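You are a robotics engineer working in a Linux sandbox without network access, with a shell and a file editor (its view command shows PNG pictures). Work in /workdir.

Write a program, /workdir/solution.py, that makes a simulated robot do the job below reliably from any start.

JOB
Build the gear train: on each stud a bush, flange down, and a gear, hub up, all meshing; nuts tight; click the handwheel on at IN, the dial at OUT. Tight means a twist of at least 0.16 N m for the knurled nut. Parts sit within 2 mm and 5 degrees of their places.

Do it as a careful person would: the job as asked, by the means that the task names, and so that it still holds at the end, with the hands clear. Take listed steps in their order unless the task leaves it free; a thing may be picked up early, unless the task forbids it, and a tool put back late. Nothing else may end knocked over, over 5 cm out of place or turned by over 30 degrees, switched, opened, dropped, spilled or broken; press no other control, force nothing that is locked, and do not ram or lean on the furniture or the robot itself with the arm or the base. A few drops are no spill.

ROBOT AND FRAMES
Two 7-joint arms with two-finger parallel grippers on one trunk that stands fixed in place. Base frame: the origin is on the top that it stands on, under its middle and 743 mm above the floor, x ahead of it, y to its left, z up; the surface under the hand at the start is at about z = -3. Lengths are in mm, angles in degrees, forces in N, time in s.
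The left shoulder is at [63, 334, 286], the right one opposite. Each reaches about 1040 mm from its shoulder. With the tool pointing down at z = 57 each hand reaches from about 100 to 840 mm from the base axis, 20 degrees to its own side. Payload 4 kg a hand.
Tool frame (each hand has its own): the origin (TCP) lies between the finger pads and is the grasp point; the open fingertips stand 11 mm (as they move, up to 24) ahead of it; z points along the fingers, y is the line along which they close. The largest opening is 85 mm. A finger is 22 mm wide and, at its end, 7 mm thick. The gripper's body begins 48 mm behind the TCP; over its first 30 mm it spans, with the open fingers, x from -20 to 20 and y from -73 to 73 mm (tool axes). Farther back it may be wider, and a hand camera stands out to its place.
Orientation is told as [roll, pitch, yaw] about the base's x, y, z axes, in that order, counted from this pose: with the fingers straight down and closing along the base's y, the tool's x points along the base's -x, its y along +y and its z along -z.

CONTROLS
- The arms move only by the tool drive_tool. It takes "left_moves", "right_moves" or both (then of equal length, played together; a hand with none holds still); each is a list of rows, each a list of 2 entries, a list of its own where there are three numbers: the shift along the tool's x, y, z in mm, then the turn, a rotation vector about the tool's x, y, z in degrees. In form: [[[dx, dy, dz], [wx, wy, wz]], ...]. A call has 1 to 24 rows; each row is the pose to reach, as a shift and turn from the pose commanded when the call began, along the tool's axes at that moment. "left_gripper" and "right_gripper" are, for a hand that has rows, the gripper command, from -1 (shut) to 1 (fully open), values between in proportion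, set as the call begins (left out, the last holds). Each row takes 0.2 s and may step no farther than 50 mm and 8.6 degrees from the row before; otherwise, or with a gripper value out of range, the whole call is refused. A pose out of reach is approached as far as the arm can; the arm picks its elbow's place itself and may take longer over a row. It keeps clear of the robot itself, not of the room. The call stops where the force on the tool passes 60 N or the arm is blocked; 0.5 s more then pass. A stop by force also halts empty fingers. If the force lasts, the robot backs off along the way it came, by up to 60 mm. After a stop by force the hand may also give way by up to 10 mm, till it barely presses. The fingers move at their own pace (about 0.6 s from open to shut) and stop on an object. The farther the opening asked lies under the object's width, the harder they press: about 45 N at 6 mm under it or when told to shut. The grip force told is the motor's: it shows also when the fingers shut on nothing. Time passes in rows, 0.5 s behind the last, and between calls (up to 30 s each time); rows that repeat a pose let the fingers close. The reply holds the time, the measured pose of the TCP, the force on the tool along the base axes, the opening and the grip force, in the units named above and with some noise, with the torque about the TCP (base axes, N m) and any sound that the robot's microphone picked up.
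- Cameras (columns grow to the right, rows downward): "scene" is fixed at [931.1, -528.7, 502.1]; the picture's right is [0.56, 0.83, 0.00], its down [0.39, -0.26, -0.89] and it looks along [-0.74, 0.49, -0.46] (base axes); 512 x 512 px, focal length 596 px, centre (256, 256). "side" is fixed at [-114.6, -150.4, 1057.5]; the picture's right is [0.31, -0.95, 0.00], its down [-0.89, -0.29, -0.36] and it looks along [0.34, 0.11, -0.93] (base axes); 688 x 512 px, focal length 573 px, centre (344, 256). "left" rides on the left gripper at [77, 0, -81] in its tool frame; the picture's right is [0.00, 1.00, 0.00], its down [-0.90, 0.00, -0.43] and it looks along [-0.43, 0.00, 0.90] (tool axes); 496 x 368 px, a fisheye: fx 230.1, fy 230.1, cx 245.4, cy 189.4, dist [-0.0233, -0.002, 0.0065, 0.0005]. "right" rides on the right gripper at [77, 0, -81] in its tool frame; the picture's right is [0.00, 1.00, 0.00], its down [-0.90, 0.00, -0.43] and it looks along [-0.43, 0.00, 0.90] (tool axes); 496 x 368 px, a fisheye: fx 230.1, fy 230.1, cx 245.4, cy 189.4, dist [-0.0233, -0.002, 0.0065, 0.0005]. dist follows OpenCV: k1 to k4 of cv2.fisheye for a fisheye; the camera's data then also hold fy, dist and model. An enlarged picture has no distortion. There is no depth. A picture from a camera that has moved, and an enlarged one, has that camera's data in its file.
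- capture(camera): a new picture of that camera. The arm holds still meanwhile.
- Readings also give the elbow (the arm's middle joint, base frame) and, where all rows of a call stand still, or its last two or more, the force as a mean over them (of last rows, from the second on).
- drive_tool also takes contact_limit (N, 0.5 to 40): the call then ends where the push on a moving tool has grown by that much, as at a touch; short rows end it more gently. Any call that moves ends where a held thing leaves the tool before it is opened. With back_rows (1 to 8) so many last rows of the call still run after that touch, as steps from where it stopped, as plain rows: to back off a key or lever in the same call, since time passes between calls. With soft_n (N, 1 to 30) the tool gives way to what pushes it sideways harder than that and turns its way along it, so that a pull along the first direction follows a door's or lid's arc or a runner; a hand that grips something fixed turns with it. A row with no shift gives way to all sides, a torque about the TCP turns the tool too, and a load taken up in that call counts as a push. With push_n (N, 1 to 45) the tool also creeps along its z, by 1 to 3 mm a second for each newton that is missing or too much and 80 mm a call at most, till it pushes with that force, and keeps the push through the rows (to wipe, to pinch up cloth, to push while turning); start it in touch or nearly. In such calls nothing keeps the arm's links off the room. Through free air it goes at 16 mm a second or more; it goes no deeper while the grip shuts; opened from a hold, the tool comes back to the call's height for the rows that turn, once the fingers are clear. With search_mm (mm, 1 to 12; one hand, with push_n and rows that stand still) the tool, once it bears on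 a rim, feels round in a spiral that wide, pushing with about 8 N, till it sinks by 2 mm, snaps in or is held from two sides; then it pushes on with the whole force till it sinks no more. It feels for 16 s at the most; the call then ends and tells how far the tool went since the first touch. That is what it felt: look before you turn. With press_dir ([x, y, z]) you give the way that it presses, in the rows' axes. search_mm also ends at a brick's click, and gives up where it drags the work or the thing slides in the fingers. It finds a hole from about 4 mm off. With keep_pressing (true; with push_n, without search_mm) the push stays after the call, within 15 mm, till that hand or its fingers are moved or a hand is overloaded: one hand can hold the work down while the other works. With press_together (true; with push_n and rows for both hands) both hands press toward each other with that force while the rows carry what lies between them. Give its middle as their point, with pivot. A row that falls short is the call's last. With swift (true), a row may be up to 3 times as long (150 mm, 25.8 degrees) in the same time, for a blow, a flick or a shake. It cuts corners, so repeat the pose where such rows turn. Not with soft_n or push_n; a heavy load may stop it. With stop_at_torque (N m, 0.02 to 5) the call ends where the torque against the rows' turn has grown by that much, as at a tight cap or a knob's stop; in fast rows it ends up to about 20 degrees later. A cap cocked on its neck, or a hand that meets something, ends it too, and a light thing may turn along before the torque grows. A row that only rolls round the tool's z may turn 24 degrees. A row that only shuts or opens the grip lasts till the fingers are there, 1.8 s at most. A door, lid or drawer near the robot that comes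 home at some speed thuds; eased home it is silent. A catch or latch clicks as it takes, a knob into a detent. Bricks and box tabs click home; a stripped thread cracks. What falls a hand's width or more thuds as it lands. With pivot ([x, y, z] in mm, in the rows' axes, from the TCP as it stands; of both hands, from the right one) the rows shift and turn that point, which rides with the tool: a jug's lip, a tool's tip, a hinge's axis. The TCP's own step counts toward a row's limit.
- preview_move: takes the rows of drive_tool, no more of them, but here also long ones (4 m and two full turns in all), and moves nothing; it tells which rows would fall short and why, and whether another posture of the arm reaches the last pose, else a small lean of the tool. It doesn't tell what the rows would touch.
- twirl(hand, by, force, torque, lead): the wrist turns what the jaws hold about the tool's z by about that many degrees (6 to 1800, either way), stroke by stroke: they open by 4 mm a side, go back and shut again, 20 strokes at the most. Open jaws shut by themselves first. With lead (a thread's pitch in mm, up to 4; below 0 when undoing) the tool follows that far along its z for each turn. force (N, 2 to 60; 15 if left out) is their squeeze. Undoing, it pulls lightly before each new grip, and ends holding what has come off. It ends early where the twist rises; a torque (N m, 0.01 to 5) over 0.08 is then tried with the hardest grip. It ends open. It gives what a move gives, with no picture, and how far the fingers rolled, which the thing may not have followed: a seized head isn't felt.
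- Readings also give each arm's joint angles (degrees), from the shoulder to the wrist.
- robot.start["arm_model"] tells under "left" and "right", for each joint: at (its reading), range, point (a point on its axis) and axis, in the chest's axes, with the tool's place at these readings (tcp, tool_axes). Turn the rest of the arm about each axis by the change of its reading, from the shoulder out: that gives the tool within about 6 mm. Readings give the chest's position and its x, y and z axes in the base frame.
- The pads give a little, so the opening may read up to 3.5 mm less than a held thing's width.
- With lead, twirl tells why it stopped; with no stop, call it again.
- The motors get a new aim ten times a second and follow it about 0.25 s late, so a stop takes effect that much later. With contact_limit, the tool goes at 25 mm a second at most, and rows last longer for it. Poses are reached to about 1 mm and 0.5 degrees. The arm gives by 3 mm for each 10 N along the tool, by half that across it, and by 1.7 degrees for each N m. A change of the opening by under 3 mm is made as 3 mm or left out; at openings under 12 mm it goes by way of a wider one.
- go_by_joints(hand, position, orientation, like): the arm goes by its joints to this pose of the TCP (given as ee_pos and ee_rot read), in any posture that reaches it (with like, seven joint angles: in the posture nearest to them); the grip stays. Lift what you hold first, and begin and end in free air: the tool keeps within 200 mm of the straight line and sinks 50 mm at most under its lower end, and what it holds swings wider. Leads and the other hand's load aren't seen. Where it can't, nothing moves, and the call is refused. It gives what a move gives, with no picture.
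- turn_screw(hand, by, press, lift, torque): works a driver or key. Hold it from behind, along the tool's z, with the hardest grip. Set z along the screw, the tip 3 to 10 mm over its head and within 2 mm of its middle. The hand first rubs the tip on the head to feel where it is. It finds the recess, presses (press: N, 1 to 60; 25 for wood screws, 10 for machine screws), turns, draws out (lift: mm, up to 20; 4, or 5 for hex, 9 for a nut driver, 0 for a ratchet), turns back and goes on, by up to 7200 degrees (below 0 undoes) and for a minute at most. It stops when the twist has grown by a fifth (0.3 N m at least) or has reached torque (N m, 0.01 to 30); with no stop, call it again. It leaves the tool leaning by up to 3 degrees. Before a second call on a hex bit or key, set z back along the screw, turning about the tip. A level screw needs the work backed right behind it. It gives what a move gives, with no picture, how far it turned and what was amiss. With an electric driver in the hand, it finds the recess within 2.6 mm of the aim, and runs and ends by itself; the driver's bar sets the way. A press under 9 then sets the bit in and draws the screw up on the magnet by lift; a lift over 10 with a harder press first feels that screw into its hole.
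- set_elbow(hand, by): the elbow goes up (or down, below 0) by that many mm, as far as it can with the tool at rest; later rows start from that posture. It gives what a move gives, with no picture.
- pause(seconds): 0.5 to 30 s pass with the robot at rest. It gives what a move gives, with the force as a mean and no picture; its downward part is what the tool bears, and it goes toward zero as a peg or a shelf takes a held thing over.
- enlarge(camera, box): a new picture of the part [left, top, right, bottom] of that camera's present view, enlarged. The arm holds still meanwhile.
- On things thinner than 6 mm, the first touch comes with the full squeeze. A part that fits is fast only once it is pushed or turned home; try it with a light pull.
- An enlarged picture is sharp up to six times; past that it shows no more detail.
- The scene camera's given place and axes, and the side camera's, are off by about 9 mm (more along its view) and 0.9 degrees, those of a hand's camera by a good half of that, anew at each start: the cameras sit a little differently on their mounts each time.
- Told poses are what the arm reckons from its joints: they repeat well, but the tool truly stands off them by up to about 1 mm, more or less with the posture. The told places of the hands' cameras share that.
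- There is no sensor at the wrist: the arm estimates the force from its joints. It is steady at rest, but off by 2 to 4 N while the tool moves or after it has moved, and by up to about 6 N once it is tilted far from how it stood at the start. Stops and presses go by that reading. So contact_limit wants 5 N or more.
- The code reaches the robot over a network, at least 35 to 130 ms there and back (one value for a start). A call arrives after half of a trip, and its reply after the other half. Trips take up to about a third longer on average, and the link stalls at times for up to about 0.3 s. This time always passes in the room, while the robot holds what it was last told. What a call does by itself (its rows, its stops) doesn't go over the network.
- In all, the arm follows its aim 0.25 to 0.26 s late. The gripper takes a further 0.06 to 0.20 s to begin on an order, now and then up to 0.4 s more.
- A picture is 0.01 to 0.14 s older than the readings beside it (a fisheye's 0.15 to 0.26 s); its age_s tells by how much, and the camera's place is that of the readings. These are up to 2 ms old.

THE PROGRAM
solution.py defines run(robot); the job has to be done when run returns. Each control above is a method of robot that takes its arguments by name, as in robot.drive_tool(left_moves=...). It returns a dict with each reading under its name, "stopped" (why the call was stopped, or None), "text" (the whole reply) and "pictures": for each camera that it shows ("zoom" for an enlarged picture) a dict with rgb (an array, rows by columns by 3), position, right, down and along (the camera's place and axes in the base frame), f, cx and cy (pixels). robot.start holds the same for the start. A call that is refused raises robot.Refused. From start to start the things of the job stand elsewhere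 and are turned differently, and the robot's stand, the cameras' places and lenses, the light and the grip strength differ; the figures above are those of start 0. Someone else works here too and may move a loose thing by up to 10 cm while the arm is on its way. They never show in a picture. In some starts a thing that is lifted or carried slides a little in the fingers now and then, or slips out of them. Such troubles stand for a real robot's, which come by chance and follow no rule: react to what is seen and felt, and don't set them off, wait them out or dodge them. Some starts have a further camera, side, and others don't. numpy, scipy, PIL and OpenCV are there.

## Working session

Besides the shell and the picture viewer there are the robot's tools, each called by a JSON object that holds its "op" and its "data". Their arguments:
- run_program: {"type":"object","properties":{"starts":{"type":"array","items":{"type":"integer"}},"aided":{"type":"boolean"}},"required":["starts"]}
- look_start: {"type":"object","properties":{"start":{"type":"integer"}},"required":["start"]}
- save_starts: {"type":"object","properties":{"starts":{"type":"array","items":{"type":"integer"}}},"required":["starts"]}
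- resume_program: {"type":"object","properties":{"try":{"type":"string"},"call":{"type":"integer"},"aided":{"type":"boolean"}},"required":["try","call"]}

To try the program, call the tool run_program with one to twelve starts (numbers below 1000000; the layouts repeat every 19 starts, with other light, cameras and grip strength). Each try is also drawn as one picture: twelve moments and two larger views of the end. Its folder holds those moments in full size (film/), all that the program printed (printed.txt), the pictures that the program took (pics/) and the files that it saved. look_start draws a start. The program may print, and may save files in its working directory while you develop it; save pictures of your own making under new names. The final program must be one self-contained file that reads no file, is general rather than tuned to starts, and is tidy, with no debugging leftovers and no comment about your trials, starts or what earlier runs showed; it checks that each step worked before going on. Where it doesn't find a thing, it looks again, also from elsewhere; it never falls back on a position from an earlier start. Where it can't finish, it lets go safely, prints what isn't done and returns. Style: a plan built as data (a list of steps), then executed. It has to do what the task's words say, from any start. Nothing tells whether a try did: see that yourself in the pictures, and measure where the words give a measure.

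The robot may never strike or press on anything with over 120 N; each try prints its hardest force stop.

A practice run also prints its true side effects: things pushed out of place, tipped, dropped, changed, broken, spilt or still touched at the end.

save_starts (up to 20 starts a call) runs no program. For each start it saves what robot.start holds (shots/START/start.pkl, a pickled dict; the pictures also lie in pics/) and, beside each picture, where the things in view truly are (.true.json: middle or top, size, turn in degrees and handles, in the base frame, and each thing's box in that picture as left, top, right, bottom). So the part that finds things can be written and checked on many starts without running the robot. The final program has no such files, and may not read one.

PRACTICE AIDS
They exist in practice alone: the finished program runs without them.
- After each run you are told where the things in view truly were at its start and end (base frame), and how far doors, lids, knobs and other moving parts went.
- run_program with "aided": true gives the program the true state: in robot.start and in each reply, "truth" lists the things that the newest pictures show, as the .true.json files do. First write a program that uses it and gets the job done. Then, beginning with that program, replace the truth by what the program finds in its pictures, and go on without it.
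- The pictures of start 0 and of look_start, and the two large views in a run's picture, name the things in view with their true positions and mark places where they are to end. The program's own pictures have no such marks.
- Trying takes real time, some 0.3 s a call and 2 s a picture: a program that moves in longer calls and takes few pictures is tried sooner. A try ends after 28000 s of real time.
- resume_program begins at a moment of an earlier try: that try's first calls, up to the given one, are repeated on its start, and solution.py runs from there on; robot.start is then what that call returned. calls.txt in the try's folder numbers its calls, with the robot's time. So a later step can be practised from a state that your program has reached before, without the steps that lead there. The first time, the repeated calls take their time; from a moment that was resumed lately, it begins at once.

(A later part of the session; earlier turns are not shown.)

View /workdir/v/m.png

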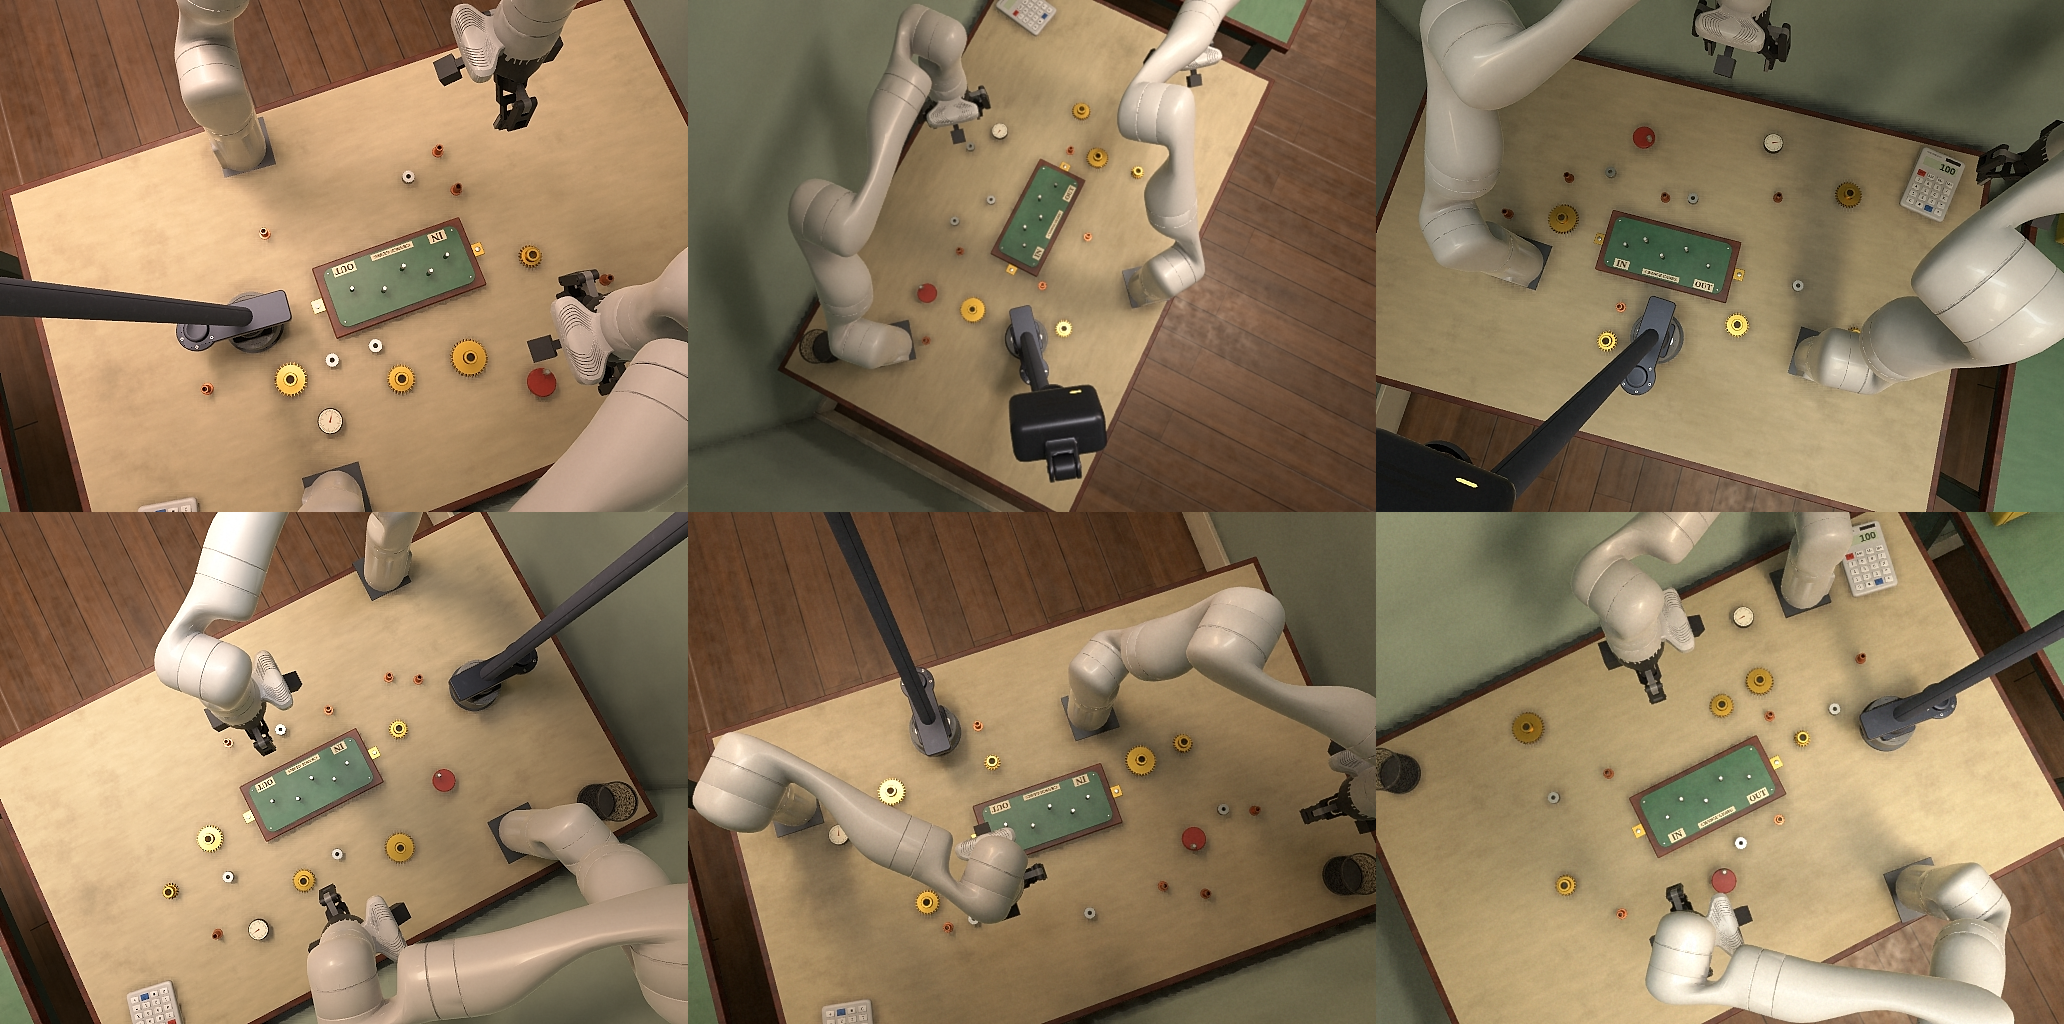

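```bash
cd /workdir; python3 -c "
import pickle,cv2,numpy as np
for n,r in enumerate([range(7,13),range(13,19)]):
  ims=[]
  for s in r:
    d=pickle.load(open(f'shots/{s}/start.pkl','rb'))
    ims.append(d['pictures']['side']['rgb'])
  m=np.vstack([np.hstack(ims[:3]),np.hstack(ims[3:])])
  cv2.imwrite(f'v/m{n}.png',m[:,:,::-1])
"
python3 - <<'E'
import json,glob,pickle
ab={'gear bush':'b','knurled nut':'n','dial':'D','handwheel':'H','smallest train gear':'g1','small train gear':'g2','medium train gear':'g3','large train gear':'g4','largest train gear':'g5'}
for s in range(7,19):
    d=pickle.load(open(f'shots/{s}/start.pkl','rb'))
    T=json.load(open(f'shots/{s}/pics/000_side.true.json'))['things']
    print('==',s,d['left_ee_pos'],d['right_ee_pos'],d['pictures']['scene']['position'],d['pictures']['side']['position'],T[0]['foot_top_z'][0], [ (c,p['rgb'].shape[:2],p['f']) for c,p in d['pictures'].items()])
    print('  ',' '.join(sorted(f"{ab.get(t['name'],t['name'])}({t['centre'][0]:.0f},{t['centre'][1]:.0f})"+('T' if t['tilt'] else '') for t in T)))
E
```

```text
== 7 [513.9, 271.0, 304.1] [441.8, -128.5, 275.0] [ 298.8  146.4 1176.4] [-500.5  862.  1080.5] -3.0 [('scene', (512, 512), 506.6), ('right', (368, 496), 230.1), ('left', (368, 496), 230.1), ('side', (512, 688), 703.4)]
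   D(-10,-137) H(273,326) b(107,-61) b(109,405) b(176,353) b(259,71) b(60,-165) calculator(408,-426) g1(166,-113) g2(-57,325) g3(264,-137) g4(326,107) g5(404,524) n(177,413) n(351,-58) n(404,282)
== 8 [435.1, 148.9, 329.8] [472.2, -269.8, 280.7] [1373.5  -18.   453.1] [ 340.2 -224.4 1042.9] -5.0 [('scene', (512, 512), 703.4), ('right', (368, 496), 230.1), ('left', (368, 496), 230.1), ('side', (512, 688), 555.4)]
   D(261,169) H(208,263) b(-183,-57) b(1,164) b(273,-108) b(443,186) b(524,50) g1(381,198) g2(-63,267) g3(449,65) g4(459,-216) g5(18,-149) n(116,212) n(396,-223) n(409,-98)
== 9 [543.2, -4.9, 284.4] [429.9, -558.7, 357.1] [ 913.3 -747.3  410.4] [ 343.9  -45.7 1125.5] -4.0 [('scene', (512, 512), 536.6), ('right', (368, 496), 230.1), ('left', (368, 496), 230.1), ('side', (512, 688), 592.6)]
   D(510,-70) H(2,212) b(316,-264) b(36,-202) b(466,73) b(502,-222) b(607,-241) g1(208,-239) g2(132,-180) g3(451,-326) g4(323,-410) g5(196,161) n(142,-16) n(420,-6) n(457,-124)
== 10 [409.2, 569.6, 302.8] [375.7, 1.9, 333.6] [-246.9   52.7 1470. ] [ 721.5  134.6 1148.8] -6.0 [('scene', (512, 512), 703.4), ('right', (368, 496), 230.1), ('left', (368, 496), 230.1), ('side', (512, 688), 616.9)]
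   D(293,-111) H(621,82) b(135,95) b(495,146) b(541,364) b(544,302) b(558,118) g1(244,-157) g2(367,417) g3(222,252) g4(62,-179) g5(634,523) n(204,185) n(387,-122) n(405,-76)
== 11 [440.5, 131.4, 263.5] [432.3, -157.4, 346.5] [ 944.6 -549.   433.8] [ 535.9    6.7 1422.1] -3.0 [('scene', (512, 512), 535.5), ('right', (368, 496), 230.1), ('left', (368, 496), 230.1), ('side', (512, 688), 703.4)]
   D(629,107) H(94,180) b(224,-59) b(227,184) b(371,120) b(395,-88) b(642,-208) g1(546,-139) g2(105,-16) g3(588,292) g4(446,-190) g5(43,-112) n(518,143) n(571,99) n(88,81)
== 12 [541.3, 48.7, 284.0] [471.2, -404.1, 353.0] [ 997.4 -581.2  408.1] [ 475.8  -98.4 1129.9] -10.0 [('scene', (512, 512), 544.7), ('right', (368, 496), 230.1), ('left', (368, 496), 230.1), ('side', (512, 688), 502.0)]
   D(514,-98) H(12,-167) b(120,165) b(227,150) b(44,194) b(555,-287) b(595,-85) g1(430,-460) g2(103,93) g3(415,-36) g4(452,-347) g5(256,270) n(248,67) n(496,-256) n(92,-71)
== 13 [435.3, 147.5, 278.5] [521.6, -254.1, 255.9] [ 520.1 -745.9  362. ] [  98.4    5.3 1105.2] -5.0 [('scene', (512, 512), 565.2), ('right', (368, 496), 230.1), ('left', (368, 496), 230.1), ('side', (512, 688), 374.2)]
   D(516,52) H(587,404) b(254,324) b(287,-153) b(396,531) b(458,228) b(580,-164) calculator(667,-366) g1(200,63) g2(240,171) g3(134,-135) g4(461,-100) g5(372,399) n(275,-49) n(335,469) n(566,155)
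== 14 [477.2, 261.1, 259.1] [480.4, -255.0, 335.5] [ 385.4 -730.7  508.3] [ -13.6 -307.9 1357.9] -4.0 [('scene', (512, 512), 618.5), ('right', (368, 496), 230.1), ('left', (368, 496), 230.1), ('side', (512, 688), 703.4)]
   D(268,-151) H(185,369) b(304,461) b(382,-116) b(523,291) b(545,-137) b(83,192) calculator(629,-377) g1(308,-234) g2(516,193) g3(557,-44) g4(152,-64) g5(383,425) n(368,-54) n(437,-74) n(486,-123)
== 15 [468.1, 275.9, 286.8] [454.2, -74.2, 271.1] [ 559.2 -752.9  360.6] [  50.9   50.5 1088.9] -6.0 [('scene', (512, 512), 549.7), ('right', (368, 496), 230.1), ('left', (368, 496), 230.1), ('side', (512, 688), 542.6)]
   D(161,-249) H(140,257) b(234,73) b(261,-252) b(461,285) b(498,223) b(603,207) g1(188,-55) g2(564,431) g3(453,-95) g4(198,-168) g5(321,494) n(195,160) n(243,123) n(464,-27)
== 16 [450.9, 303.8, 315.2] [374.4, -37.5, 357.8] [ 220.7 -826.9  381.4] [ -32.2  241.8 1042.2] -7.0 [('scene', (512, 512), 703.4), ('right', (368, 496), 230.1), ('left', (368, 496), 230.1), ('side', (512, 688), 567.3)]
   D(220,101) H(550,421) b(126,228) b(231,-57) b(309,-109) b(456,309) b(465,362) g1(162,170) g2(368,435) g3(234,-202) g4(556,98) g5(157,451) n(169,264) n(332,-15) n(500,274)
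== 17 [490.6, 233.6, 272.4] [434.9, -148.8, 281.3] [ 252.3 1070.9  352.9] [ 136.9 -155.1 1124.3] -2.0 [('scene', (512, 512), 423.2), ('right', (368, 496), 230.1), ('left', (368, 496), 230.1), ('side', (512, 688), 549.8)]
   D(520,-38) H(715,302) b(276,-132) b(440,472) b(513,101) b(598,222) b(93,192) calculator(238,-422) g1(383,-194) g2(602,89) g3(169,229) g4(231,-206) g5(481,345) n(313,-43) n(471,142) n(562,300)
== 18 [443.3, 122.7, 327.9] [435.9, -324.8, 294.9] [ 500.5 -779.2  385.1] [  76.7   93.9 1091.3] -9.0 [('scene', (512, 512), 418.5), ('right', (368, 496), 230.1), ('left', (368, 496), 230.1), ('side', (512, 688), 519.9)]
   D(518,-128) H(329,366) b(108,-96) b(22,-187) b(321,-29) b(348,252) b(405,393) calculator(510,-502) g1(284,-221) g2(25,131) g3(446,-32) g4(86,-212) g5(232,321) n(364,-236) n(395,339) n(406,162)
```

View /workdir/v/m0.png

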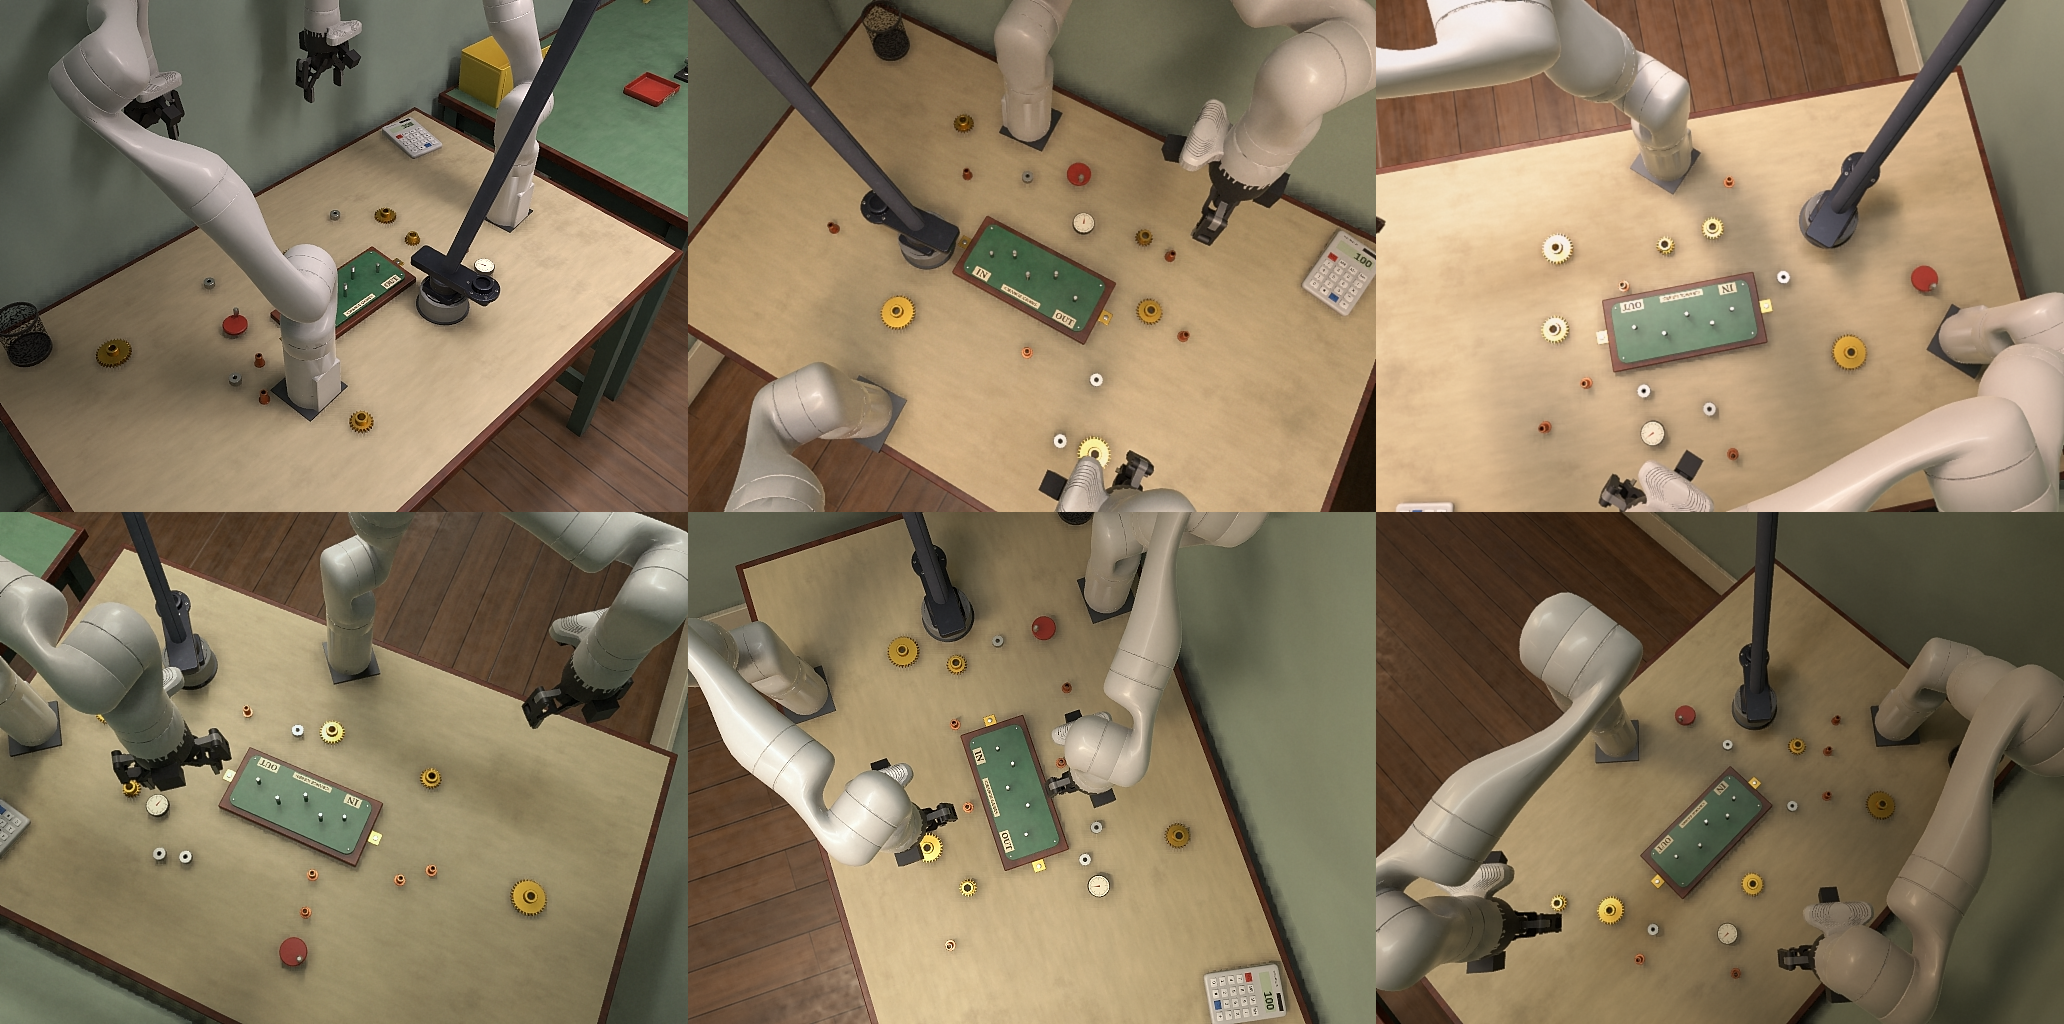

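View /workdir/v/m1.png

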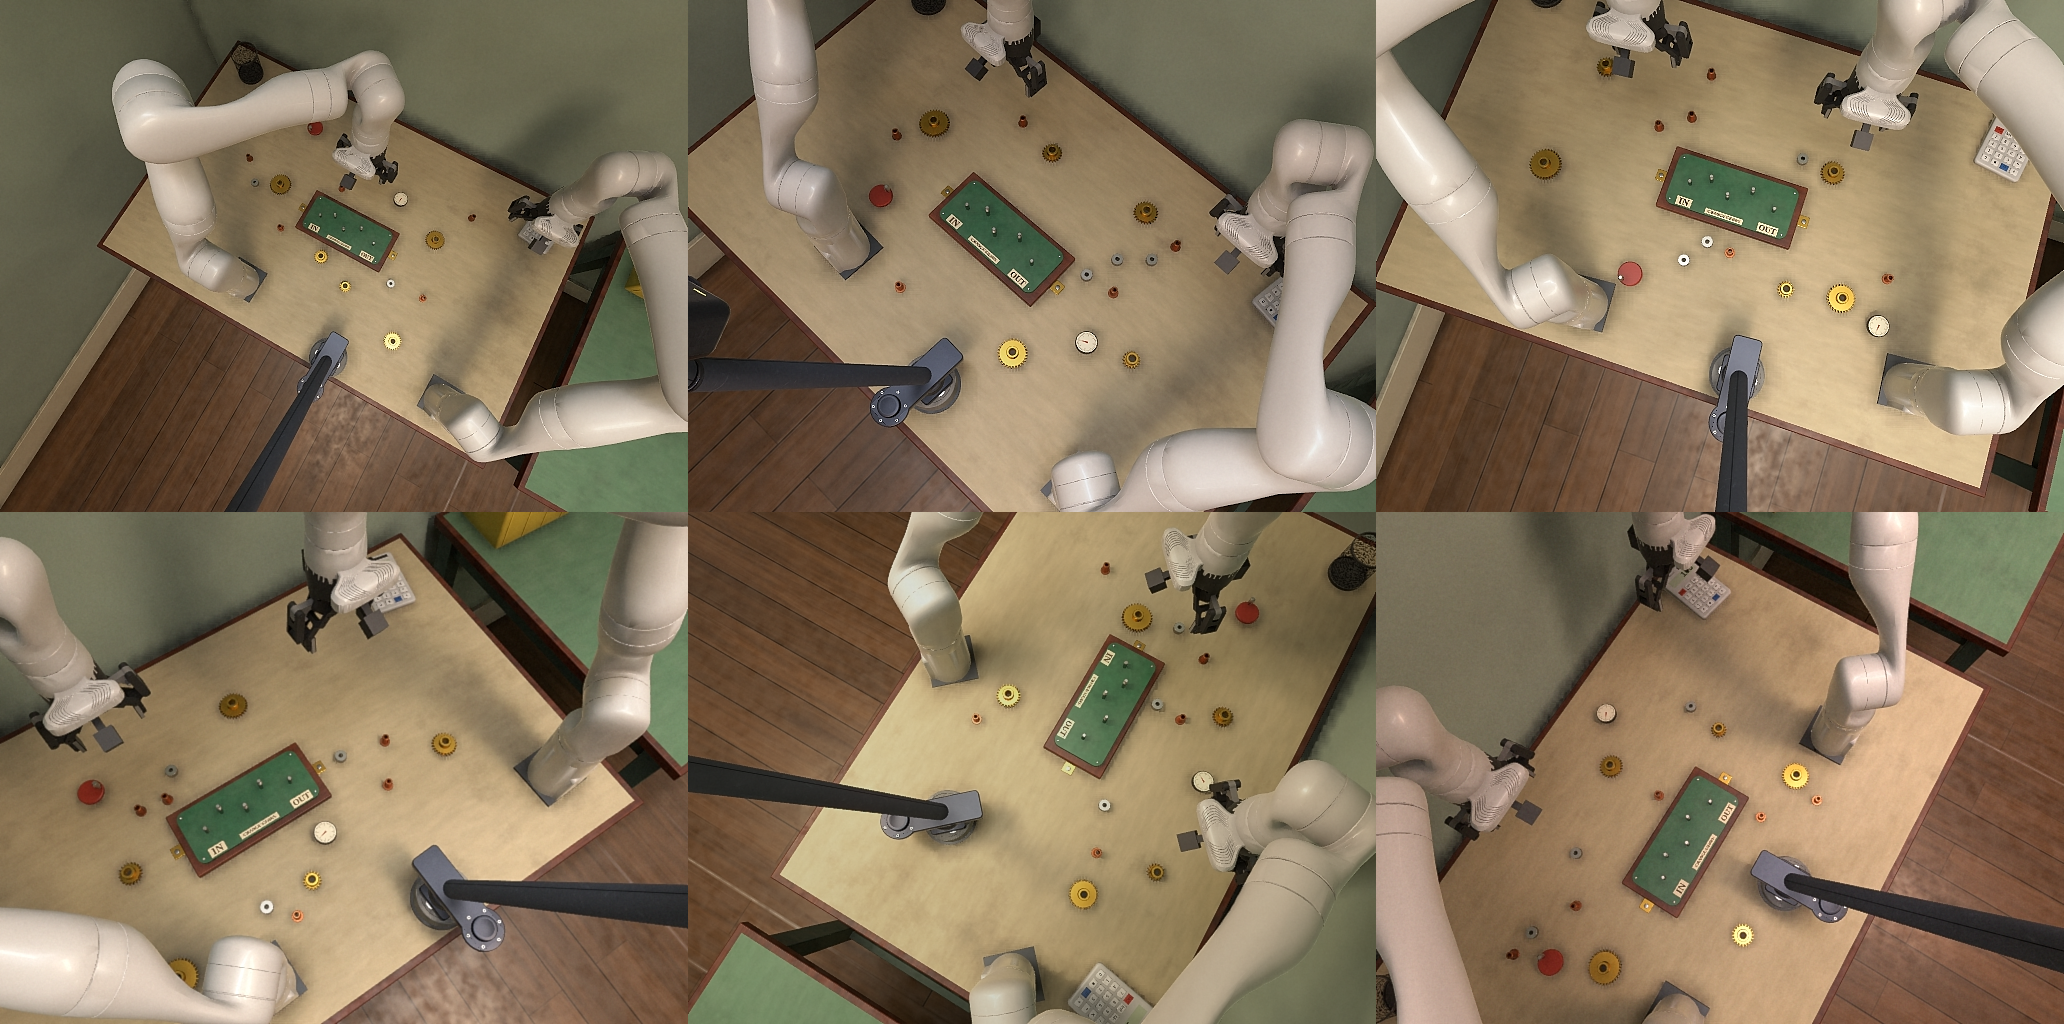

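{"op": "save_starts", "data": {"starts": [19,20,21,22,23,24,25,26,27,28,29,30,31,32,33,34,35,36,37]}}

```text
shots/19: start.pkl, pics/000_scene.true.json, pics/000_right.true.json, pics/000_left.true.json, pics/000_side.true.json
shots/20: start.pkl, pics/000_scene.true.json, pics/000_right.true.json, pics/000_left.true.json, pics/000_side.true.json
shots/21: start.pkl, pics/000_scene.true.json, pics/000_right.true.json, pics/000_left.true.json, pics/000_side.true.json
shots/22: start.pkl, pics/000_scene.true.json, pics/000_right.true.json, pics/000_left.true.json, pics/000_side.true.json
shots/23: start.pkl, pics/000_scene.true.json, pics/000_right.true.json, pics/000_left.true.json, pics/000_side.true.json
shots/24: start.pkl, pics/000_scene.true.json, pics/000_right.true.json, pics/000_left.true.json, pics/000_side.true.json
shots/25: start.pkl, pics/000_scene.true.json, pics/000_right.true.json, pics/000_left.true.json, pics/000_side.true.json
shots/26: start.pkl, pics/000_scene.true.json, pics/000_right.true.json, pics/000_left.true.json, pics/000_side.true.json
shots/27: start.pkl, pics/000_scene.true.json, pics/000_right.true.json, pics/000_left.true.json, pics/000_side.true.json
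shots/28: start.pkl, pics/000_scene.true.json, pics/000_right.true.json, pics/000_left.true.json, pics/000_side.true.json
shots/29: start.pkl, pics/000_scene.true.json, pics/000_right.true.json, pics/000_left.true.json, pics/000_side.true.json
shots/30: start.pkl, pics/000_scene.true.json, pics/000_right.true.json, pics/000_left.true.json, pics/000_side.true.json
shots/31: start.pkl, pics/000_scene.true.json, pics/000_right.true.json, pics/000_left.true.json, pics/000_side.true.json
shots/32: start.pkl, pics/000_scene.true.json, pics/000_right.true.json, pics/000_left.true.json, pics/000_side.true.json
shots/33: start.pkl, pics/000_scene.true.json, pics/000_right.true.json, pics/000_left.true.json, pics/000_side.true.json
shots/34: start.pkl, pics/000_scene.true.json, pics/000_right.true.json, pics/000_left.true.json, pics/000_side.true.json
shots/35: start.pkl, pics/000_scene.true.json, pics/000_right.true.json, pics/000_left.true.json, pics/000_side.true.json
shots/36: start.pkl, pics/000_scene.true.json, pics/000_right.true.json, pics/000_left.true.json, pics/000_side.true.json
shots/37: start.pkl, pics/000_scene.true.json, pics/000_right.true.json, pics/000_left.true.json, pics/000_side.true.json
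```

```bash
cd /workdir; python3 - <<'E'
import json,glob,pickle
ab={'gear bush':'b','knurled nut':'n','dial':'D','handwheel':'H','smallest train gear':'g1','small train gear':'g2','medium train gear':'g3','large train gear':'g4','largest train gear':'g5'}
for s in range(19,38):
    d=pickle.load(open(f'shots/{s}/start.pkl','rb'))
    T=json.load(open(f'shots/{s}/pics/000_scene.true.json'))['things']
    print('==',s,d['left_ee_pos'],d['pictures']['scene']['position'],T[0]['foot_top_z'][0], [ (c,p['f']) for c,p in d['pictures'].items()], d['pictures']['left']['cx'], d['pictures']['left']['dist'])
    if s<22: print('  ',' '.join(sorted(f"{ab.get(t['name'],t['name'])}({t['centre'][0]:.0f},{t['centre'][1]:.0f})"+('T' if t['tilt'] else '') for t in T)))
E
```

```text
== 19 [537.8, 77.0, 296.9] [ 1179.1 -1011.5   382.3] -7.0 [('scene', 703.4), ('right', 230.1), ('left', 230.1), ('side', 572.7)] 245.4 [-0.0233 -0.002   0.0065  0.0005]
   D(421,3) H(-101,2) b(152,267) b(223,150) b(390,-198) b(490,-99) b(567,-91) g1(453,83) g2(301,241) g3(466,-364) g4(211,-224) g5(119,156) n(464,-213) n(513,-287) n(55,-73)
== 20 [426.6, 171.2, 321.2] [618.9 754.9 473. ] 0.0 [('scene', 504.7), ('right', 230.1), ('left', 230.1), ('side', 544.7)] 245.4 [-0.0233 -0.002   0.0065  0.0005]
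   D(87,-203) H(461,-242) b(-108,-91) b(419,220) b(430,138) b(60,154) b(639,-101) g1(-113,31) g2(521,-22) g3(226,-168) g4(39,-116) g5(354,-166) n(118,-104) n(199,-101) n(348,184)
== 21 [516.1, 397.2, 337.5] [1128.1 -368.   511.6] -3.0 [('scene', 587.4), ('right', 230.1), ('left', 230.1), ('side', 703.4)] 245.4 [-0.0233 -0.002   0.0065  0.0005]
   D(638,271) H(172,194) b(308,185) b(345,-45) b(518,-78) b(695,84) b(70,132) g1(738,-100) g2(280,-149) g3(808,117) g4(717,12) g5(198,73) n(367,239) n(466,189) n(561,315)
== 22 [459.4, 8.4, 366.4] [ 407.5 -257.9 1094.8] -4.0 [('scene', 579.2), ('right', 230.1), ('left', 230.1), ('side', 574.5)] 245.4 [-0.0233 -0.002   0.0065  0.0005]
== 23 [460.2, -15.0, 360.4] [ 523.9 -926.3  398.6] -10.0 [('scene', 695.6), ('right', 230.1), ('left', 230.1), ('side', 593.9)] 245.4 [-0.0233 -0.002   0.0065  0.0005]
== 24 [445.4, 435.9, 319.2] [ 515.7 -717.2  507.9] 0.0 [('scene', 627.2), ('right', 230.1), ('left', 230.1), ('side', 703.4)] 245.4 [-0.0233 -0.002   0.0065  0.0005]
== 25 [362.3, 100.8, 342.4] [750.8 723.9 441.6] -9.0 [('scene', 469.3), ('right', 230.1), ('left', 230.1), ('side', 683.9)] 245.4 [-0.0233 -0.002   0.0065  0.0005]
== 26 [481.1, 253.2, 320.6] [  209.  -1098.6   690.9] -4.0 [('scene', 703.4), ('right', 230.1), ('left', 230.1), ('side', 653.5)] 245.4 [-0.0233 -0.002   0.0065  0.0005]
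== 27 [437.0, 142.9, 325.7] [1024.7  -75.8  407. ] -2.0 [('scene', 623.3), ('right', 230.1), ('left', 230.1), ('side', 629.0)] 245.4 [-0.0233 -0.002   0.0065  0.0005]
== 28 [455.4, -66.4, 370.1] [1198.5 -733.5  608.9] 0.0 [('scene', 703.4), ('right', 230.1), ('left', 230.1), ('side', 452.5)] 245.4 [-0.0233 -0.002   0.0065  0.0005]
== 29 [434.0, 539.5, 275.2] [ 293.3 1121.6  419.1] 0.0 [('scene', 519.5), ('right', 230.1), ('left', 230.1), ('side', 554.5)] 245.4 [-0.0233 -0.002   0.0065  0.0005]
== 30 [409.3, 209.5, 301.1] [ 651.6 -773.   365. ] -2.0 [('scene', 521.4), ('right', 230.1), ('left', 230.1), ('side', 703.4)] 245.4 [-0.0233 -0.002   0.0065  0.0005]
== 31 [367.1, 81.4, 366.4] [366.4 890.5 492.4] 0.0 [('scene', 589.0), ('right', 230.1), ('left', 230.1), ('side', 703.4)] 245.4 [-0.0233 -0.002   0.0065  0.0005]
== 32 [421.5, 183.8, 308.7] [ 563.6 -707.5  464.2] -1.0 [('scene', 584.6), ('right', 230.1), ('left', 230.1), ('side', 703.4)] 245.4 [-0.0233 -0.002   0.0065  0.0005]
== 33 [490.1, 235.7, 305.5] [ 440.5 -715.1  453.5] -4.0 [('scene', 612.1), ('right', 230.1), ('left', 230.1), ('side', 703.4)] 245.4 [-0.0233 -0.002   0.0065  0.0005]
== 34 [397.8, 231.7, 335.5] [ 416.4 -729.8  542.5] -5.0 [('scene', 597.4), ('right', 230.1), ('left', 230.1), ('side', 537.8)] 245.4 [-0.0233 -0.002   0.0065  0.0005]
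== 35 [425.7, 337.6, 274.7] [ 519.3 -764.8  513.8] -9.0 [('scene', 582.3), ('right', 230.1), ('left', 230.1), ('side', 657.3)] 245.4 [-0.0233 -0.002   0.0065  0.0005]
== 36 [426.3, 171.9, 286.6] [877.2 589.4 797.9] -2.0 [('scene', 505.4), ('right', 230.1), ('left', 230.1), ('side', 481.7)] 245.4 [-0.0233 -0.002   0.0065  0.0005]
== 37 [438.1, 138.0, 308.8] [ 496.  -778.1  339.2] -8.0 [('scene', 407.5), ('right', 230.1), ('left', 230.1), ('side', 529.3)] 245.4 [-0.0233 -0.002   0.0065  0.0005]
```

```bash
cd /workdir; cat > base0.py <<'E'
import numpy as np, cv2, pickle, time
from scipy.spatial.transform import Rotation as Rot
R0=np.diag([-1.,1.,-1.])
def Rof(rpy): return Rot.from_euler('xyz',rpy,degrees=True).as_matrix()@R0
def rpyof(R): return Rot.from_matrix(R@R0).as_euler('xyz',degrees=True)
def project(c,P):
    P=np.atleast_2d(P)-c['position']
    x,y,z=P@c['right'],P@c['down'],P@c['along']
    if c.get('model')=='fisheye':
        r=np.hypot(x,y)+1e-9; t=np.arctan2(r,z); k=c['dist']
        td=t*(1+k[0]*t**2+k[1]*t**4+k[2]*t**6+k[3]*t**8)
        return np.c_[c['cx']+c['f']*td*x/r,c['cy']+c['f']*td*y/r]
    return np.c_[c['cx']+c['f']*x/z,c['cy']+c['f']*y/z]
class B:
    def __init__(s,robot):
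        s.r=robot; s.s=robot.start; s.n=0
    def call(s,name,**k):
        t=time.time()
        o=getattr(s.r,name)(**k)
        if 'left_ee_pos' in o: s.s=o
        s.dt=time.time()-t
        return o
    def pose(s,h): return np.array(s.s[h+'_ee_pos']),Rof(s.s[h+'_ee_rot'])
    def move(s,h,p,R=None,grip=None,step=40,**k):
        p0,Ra=s.pose(h)
        R=Ra if R is None else R
        d=Ra.T@(np.array(p)-p0); w=Rot.from_matrix(Ra.T@R).as_rotvec(degrees=True)
        n=int(max(1,np.ceil(np.linalg.norm(d)/step),np.ceil(np.linalg.norm(w)/8)))
        rows=[[list(d*i/n),list(w*i/n)] for i in range(1,n+1)]
        k[h+'_moves']=rows[:24]
        if grip is not None: k[h+'_gripper']=grip/42.5-1
        o=s.call('drive_tool',**k)
        if n>24 and not o['stopped']:
            k.pop(h+'_moves'); k.pop(h+'_gripper',None)
            return s.move(h,p,R,None,step,**k)
        return o
    def save(s,name,pic):
        pickle.dump(dict(pic=dict(pic),state={k:v for k,v in s.s.items() if k not in('pictures',)}),open(name+'.pkl','wb'))
    def zoom(s,cam,P,half,name):
        c=s.call('capture',camera=cam)['pictures'][cam]
        s.save(name+'_full',c)
        u,v=project(c,P)[0]
        o=s.call('enlarge',camera=cam,box=[int(u-half),int(v-half),int(u+half),int(v+half)])
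        z=o['pictures']['zoom']
        s.save(name,z)
        return o
E
cat base0.py > solution.py; cat >> solution.py <<'E'
def run(robot):
    b=B(robot)
    print([a for a in dir(robot) if not a.startswith('_')])
    T=robot.start['truth']
    print(type(T), T if not isinstance(T,list) else T[:2])
    print(robot.preview_move(left_moves=[[[0,0,100],[0,0,0]],[[500,-300,200],[0,0,0]]]))
    def at(name,near):
        L=[t for t in (T['things'] if isinstance(T,dict) else T) if t['name']==name]
        return np.array(min(L,key=lambda t:np.hypot(t['centre'][0]-near[0],t['centre'][1]-near[1]))['centre'])
    o=b.move('right',[400,-400,300]); print(o['text'],b.dt,list(o['pictures']),list(o))
    for n,near in [('medium train gear',(0,0)),('knurled nut',(441,196)),('dial',(0,0)),('gear bush',(551,-133)),('handwheel',(0,0))]:
        P=at(n,near)
        q=P+[0,0,75]
        if n=='handwheel': q=P+[60,-30,90]
        o=b.move('left',[q[0],q[1],150],Rof([0,0,0]))
        o=b.move('left',q,Rof([0,0,0])); print(n,o['stopped'],b.dt,b.s['left_ee_pos'],q)
        o=b.zoom('left',P,50,n.replace(' ','_')); print(o['text'],b.dt,{k:v for k,v in o['pictures']['zoom'].items() if k!='rgb'},o['pictures']['zoom']['rgb'].shape)
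        o=b.move('left',[q[0],q[1],150],Rof([0,0,0]))
    b.move('left',[430,20,150],Rof([0,0,-90]))
    b.move('left',[400,20,110],Rof([0,0,-90]))
    b.zoom('left',[400,20,30],150,'board')
    b.zoom('left',[340,20,40],50,'board1')
    b.zoom('left',[460,20,40],50,'board2')
    b.zoom('scene',[400,20,30],42,'sceneboard')
    b.zoom('scene',at('dial',(0,0)),42,'scenedial')
    b.zoom('scene',at('handwheel',(0,0)),42,'scenehw')
    b.zoom('scene',at('smallest train gear',(0,0)),42,'sceneg')
E
```

```text
(no output)
```

{"op": "run_program", "data": {"starts": [4], "aided": true}}

```text
start 4: the program ran to its end; ended at 34 s after 43 calls; force stops 0; side effects: none; picture: runs/003_start4/film.png
truly, at the start (base frame, mm): gear bush middle [104.0, -71.0, 10.0], turned 124.0 degrees; smallest train gear middle [803.0, 107.0, 8.0], turned -35.0 degrees; gear bush middle [162.0, -105.0, 10.0], turned -139.0 degrees; large train gear middle [677.0, 42.0, 8.0], turned -101.0 degrees; gear bush middle [317.0, -99.0, 10.0], turned 94.0 degrees; small train gear middle [196.0, 11.0, 8.0], turned -32.0 degrees; gear bush middle [750.0, 235.0, 10.0], turned 1.0 degrees; largest train gear middle [312.0, 245.0, 8.0], turned -92.0 degrees; gear bush middle [551.0, -133.0, 10.0], turned -71.0 degrees; medium train gear middle [531.0, 215.0, 8.0], turned -29.0 degrees; knurled nut middle [441.0, 196.0, 6.0], turned 141.0 degrees; knurled nut middle [675.0, 135.0, 6.0], turned -14.0 degrees; knurled nut middle [432.0, -105.0, 6.0], turned 17.0 degrees; handwheel middle [160.0, 157.0, 19.0], turned -60.0 degrees; dial middle [663.0, 264.0, 8.0], turned -81.0 degrees
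truly, at the end (base frame, mm): gear bush middle [104.0, -71.0, 10.0], turned 124.0 degrees; smallest train gear middle [803.0, 107.0, 8.0], turned -35.0 degrees; gear bush middle [162.0, -105.0, 10.0], turned -139.0 degrees; large train gear middle [677.0, 42.0, 8.0], turned -101.0 degrees; gear bush middle [317.0, -99.0, 10.0], turned 94.0 degrees; small train gear middle [196.0, 11.0, 8.0], turned -32.0 degrees; gear bush middle [750.0, 235.0, 10.0], turned 1.0 degrees; largest train gear middle [312.0, 245.0, 8.0], turned -92.0 degrees; gear bush middle [551.0, -133.0, 10.0], turned -71.0 degrees; medium train gear middle [531.0, 215.0, 8.0], turned -29.0 degrees; knurled nut middle [441.0, 196.0, 6.0], turned 141.0 degrees; knurled nut middle [675.0, 135.0, 6.0], turned -14.0 degrees; knurled nut middle [432.0, -105.0, 6.0], turned 17.0 degrees; handwheel middle [160.0, 157.0, 19.0], turned -60.0 degrees; dial middle [663.0, 264.0, 8.0], turned -81.0 degrees
 the tool's z of: [360.0, -50.0]
chest position: [0.1, 0.0, 285.7]
chest axes: [[1.0, 0.0, 0.0], [0.0, 1.0, 0.0], [0.0, 0.0, 1.0]] 1.4482252597808838 [] ['stopped', 'text', 'clock', 'left_ee_pos', 'left_ee_rot', 'left_contact_force', 'left_wrist_torque', 'left_width', 'left_grasp_force', 'left_joint angles', 'left_elbow', 'right_ee_pos', 'right_ee_rot', 'right_contact_force', 'right_wrist_torque', 'right_width', 'right_grasp_force', 'right_joint angles', 'right_elbow', "right joints allow a turn about the tool's z of", 'chest position', 'chest axes', 'truth', 'pictures']
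medium train gear None 0.781425952911377 [531.0, 215.3, 83.4] [531. 215.  83.]
4.78 times; it has an f, cx and cy of its own 0.5373356342315674 {'position': array([453.6, 215.2, 165.6]), 'right': array([-1.5e-03,  1.0e+00,  7.0e-04]), 'down': array([0.9025, 0.0011, 0.4307]), 'along': array([ 0.4307,  0.0012, -0.9025]), 'f': 1100.3, 'cx': 255.1, 'cy': 239.6, 'age_s': 0.235} (496, 496, 3)
knurled nut None 0.6885747909545898 [440.8, 196.5, 80.3] [441. 196.  81.]
4.78 times; it has an f, cx and cy of its own 0.490445613861084 {'position': array([363.7, 196.6, 162.9]), 'right': array([ 4.6e-03,  1.0e+00, -3.0e-04]), 'down': array([ 0.9042, -0.004 ,  0.427 ]), 'along': array([ 0.427 , -0.0023, -0.9042]), 'f': 1098.9, 'cx': 250.0, 'cy': 229.2, 'age_s': 0.226} (496, 496, 3)
dial None 0.5756416320800781 [662.5, 263.3, 83.9] [663. 264.  83.]
4.78 times; it has an f, cx and cy of its own 0.5310666561126709 {'position': array([585.1, 263.3, 165.8]), 'right': array([-0.0041,  1.    ,  0.0011]), 'down': array([0.9034, 0.0033, 0.4287]), 'along': array([ 0.4287,  0.0028, -0.9035]), 'f': 1100.3, 'cx': 249.8, 'cy': 234.5, 'age_s': 0.233} (496, 496, 3)
gear bush None 0.936568021774292 [550.0, -133.8, 83.5] [ 551. -133.   85.]
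4.78 times; it has an f, cx and cy of its own 0.5118827819824219 {'position': array([ 472.5, -134.1,  165.4]), 'right': array([-4.5e-03,  1.0e+00, -3.0e-04]), 'down': array([0.9017, 0.0043, 0.4323]), 'along': array([ 0.4323,  0.0017, -0.9017]), 'f': 1098.9, 'cx': 245.0, 'cy': 224.1, 'age_s': 0.231} (496, 496, 3)
handwheel None 0.5965797901153564 [220.1, 126.4, 108.7] [220. 127. 109.]
3.94 times; it has an f, cx and cy of its own 0.617377519607544 {'position': array([143.2, 127. , 191.6]), 'right': array([ 0.0023,  1.    , -0.0011]), 'down': array([ 0.9057, -0.0016,  0.424 ]), 'along': array([ 0.424 , -0.002 , -0.9057]), 'f': 906.6, 'cx': 58.1, 'cy': 604.6, 'age_s': 0.234} (496, 496, 3)
```

```bash
cd /workdir; ls runs/003_start4 runs/003_start4/*/ | head -80; head -c 2500 runs/003_start4/printed.txt; head -5 runs/003_start4/calls.txt | cut -c1-300
cat > mont.py <<'E'
import sys,pickle,cv2,numpy as np
def load(f):
    if f.endswith('.pkl'): return pickle.load(open(f,'rb'))['pic']['rgb'][:,:,::-1]
    return cv2.imread(f)
def mont(ims,cols,out='v/m.png'):
    H=max(i.shape[0] for i in ims);W=max(i.shape[1] for i in ims)
    rows=(len(ims)+cols-1)//cols
    M=np.zeros((rows*H,cols*W,3),np.uint8)
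    for k,i in enumerate(ims):
        if i.ndim==2: i=np.dstack([i]*3)
        M[k//cols*H:k//cols*H+i.shape[0],k%cols*W:k%cols*W+i.shape[1]]=i
    cv2.imwrite(out,M)
if __name__=='__main__':
    mont([load(f) for f in sys.argv[2:]],int(sys.argv[1]))
E
cd runs/003_start4; D=$PWD; cd /workdir; python3 mont.py 4 $(for n in medium_train_gear knurled_nut dial gear_bush handwheel board board1 board2 sceneboard scenedial scenehw sceneg; do find $D -name $n.pkl; done)
```

```text
runs/003_start4:
board.pkl
board1.pkl
board1_full.pkl
board2.pkl
board2_full.pkl
board_full.pkl
calls.txt
dial.pkl
dial_full.pkl
film
film.png
gear_bush.pkl
gear_bush_full.pkl
handwheel.pkl
handwheel_full.pkl
knurled_nut.pkl
knurled_nut_full.pkl
medium_train_gear.pkl
medium_train_gear_full.pkl
pics
printed.txt
sceneboard.pkl
sceneboard_full.pkl
scenedial.pkl
scenedial_full.pkl
sceneg.pkl
sceneg_full.pkl
scenehw.pkl
scenehw_full.pkl
solution.py

runs/003_start4/film/:
00_0s.png
01_5s.png
02_11s.png
03_16s.png
04_22s.png
05_27s.png
06_32s.png
07_33s.png
08_33s.png
09_34s.png
10_34s.png
11_34s.png

runs/003_start4/pics/:
000_left.json
000_left.png
000_right.json
000_right.png
000_scene.json
000_scene.png
000_side.json
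000_side.png
006_left.json
006_left.png
007_zoom.json
007_zoom.png
012_left.json
012_left.png
013_zoom.json
013_zoom.png
017_left.json
017_left.png
018_zoom.json
018_zoom.png
024_left.json
024_left.png
025_zoom.json
025_zoom.png
030_left.json
030_left.png
031_zoom.json
031_zoom.png
036_left.json
036_left.png
037_zoom.json
037_zoom.png
038_left.json
['Refused', 'start']
<class 'list'> [{'name': 'gear bush', 'centre': [104.0, -71.0, 10.0], 'size': [21.0, 21.0, 25.0], 'yaw': 124.0, 'tilt': 0, 'foot_top_z': [-2.0, 22.0]}, {'name': 'smallest train gear', 'centre': [803.0, 107.0, 8.0], 'size': [35.0, 35.0, 21.0], 'yaw': -35.0, 'tilt': 0, 'foot_top_z': [-2.0, 19.0]}]
{'stopped': None, 'text': "left hand would fall short: row 2 (row 2: the arm would meet the robot's body; short by 109.0 mm and 0.0 degrees; no clear posture reaches the last pose from here; it does with the tool turned by [21.0, -21.0, 0.0] degrees about the base axes)", 'left hand would fall short': "row 2 (row 2: the arm would meet the robot's body; short by 109.0 mm and 0.0 degrees; no clear posture reaches the last pose from here; it does with the tool turned by [21.0, -21.0, 0.0] degrees about the base axes)", 'truth': [{'name': 'gear bush', 'centre': [104.0, -71.0, 10.0], 'size': [21.0, 21.0, 25.0], 'yaw': 124.0, 'tilt': 0, 'foot_top_z': [-2.0, 22.0]}, {'name': 'smallest train gear', 'centre': [803.0, 107.0, 8.0], 'size': [35.0, 35.0, 21.0], 'yaw': -35.0, 'tilt': 0, 'foot_top_z': [-2.0, 19.0]}, {'name': 'gear bush', 'centre': [162.0, -105.0, 10.0], 'size': [21.0, 21.0, 25.0], 'yaw': -139.0, 'tilt': 0, 'foot_top_z': [-2.0, 22.0]}, {'name': 'large train gear', 'centre': [677.0, 42.0, 8.0], 'size': [59.0, 59.0, 21.0], 'yaw': -101.0, 'tilt': 0, 'foot_top_z': [-2.0, 19.0]}, {'name': 'gear bush', 'centre': [317.0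, -99.0, 10.0], 'size': [21.0, 21.0, 25.0], 'yaw': 94.0, 'tilt': 0, 'foot_top_z': [-2.0, 22.0]}, {'name': 'small train gear', 'centre': [196.0, 11.0, 8.0], 'size': [43.0, 43.0, 21.0], 'yaw': -32.0, 'tilt': 0, 'foot_top_z': [-2.0, 19.0]}, {'name': 'gear bush', 'centre': [750.0, 235.0, 10.0], 'size': [21.0, 21.0, 25.0], 'yaw': 1.0, 'tilt': 0, 'foot_top_z': [-2.0, 22.0]}, {'name': 'largest train gear', 'centre': [312.0, 245.0, 8.0], 'size': [67.0, 67.0, 21.0], 'yaw': -92.0, 'tilt': 0, 'foot_top_z': [-2.0, 19.0]}, {'name': 'gear bush', 'centre': [551.0, -133.0, 10.0], 'size': [21.0, 21.0, 25.0], 'yaw': -71.0, 'tilt': 0, 'foot_top_z': [-2.0, 22.0]}, {'name': 'medium train gear', 'centre': [531.0, 215.0, 8.0], 'size': [51.0, 51.0, 21.0], 'yaw': -29.0, 'tilt': 0, 'foot_top_z': [-2.0, 19.0]}, {'name': 'knurled nut', 'centre': [441.0, 196.0, 6.0], 'size': [23.0, 23.0, 16.0], 'yaw': 141.0, 'tilt': 0, 'foot_top_z': [-2.0, 14.0]}, {'name': 'knurled nut', 'centre': [675.0, 135.0, 6.0], 'size': [23.0, 23.0, 16.0], 'yaw': -14.0, 'tilt': 0, 'foot_top_1 0.1 s preview_move
2 2.8 s drive_tool
3 5.1 s drive_tool
4 6.3 s drive_tool
5 6.4 s capture
```

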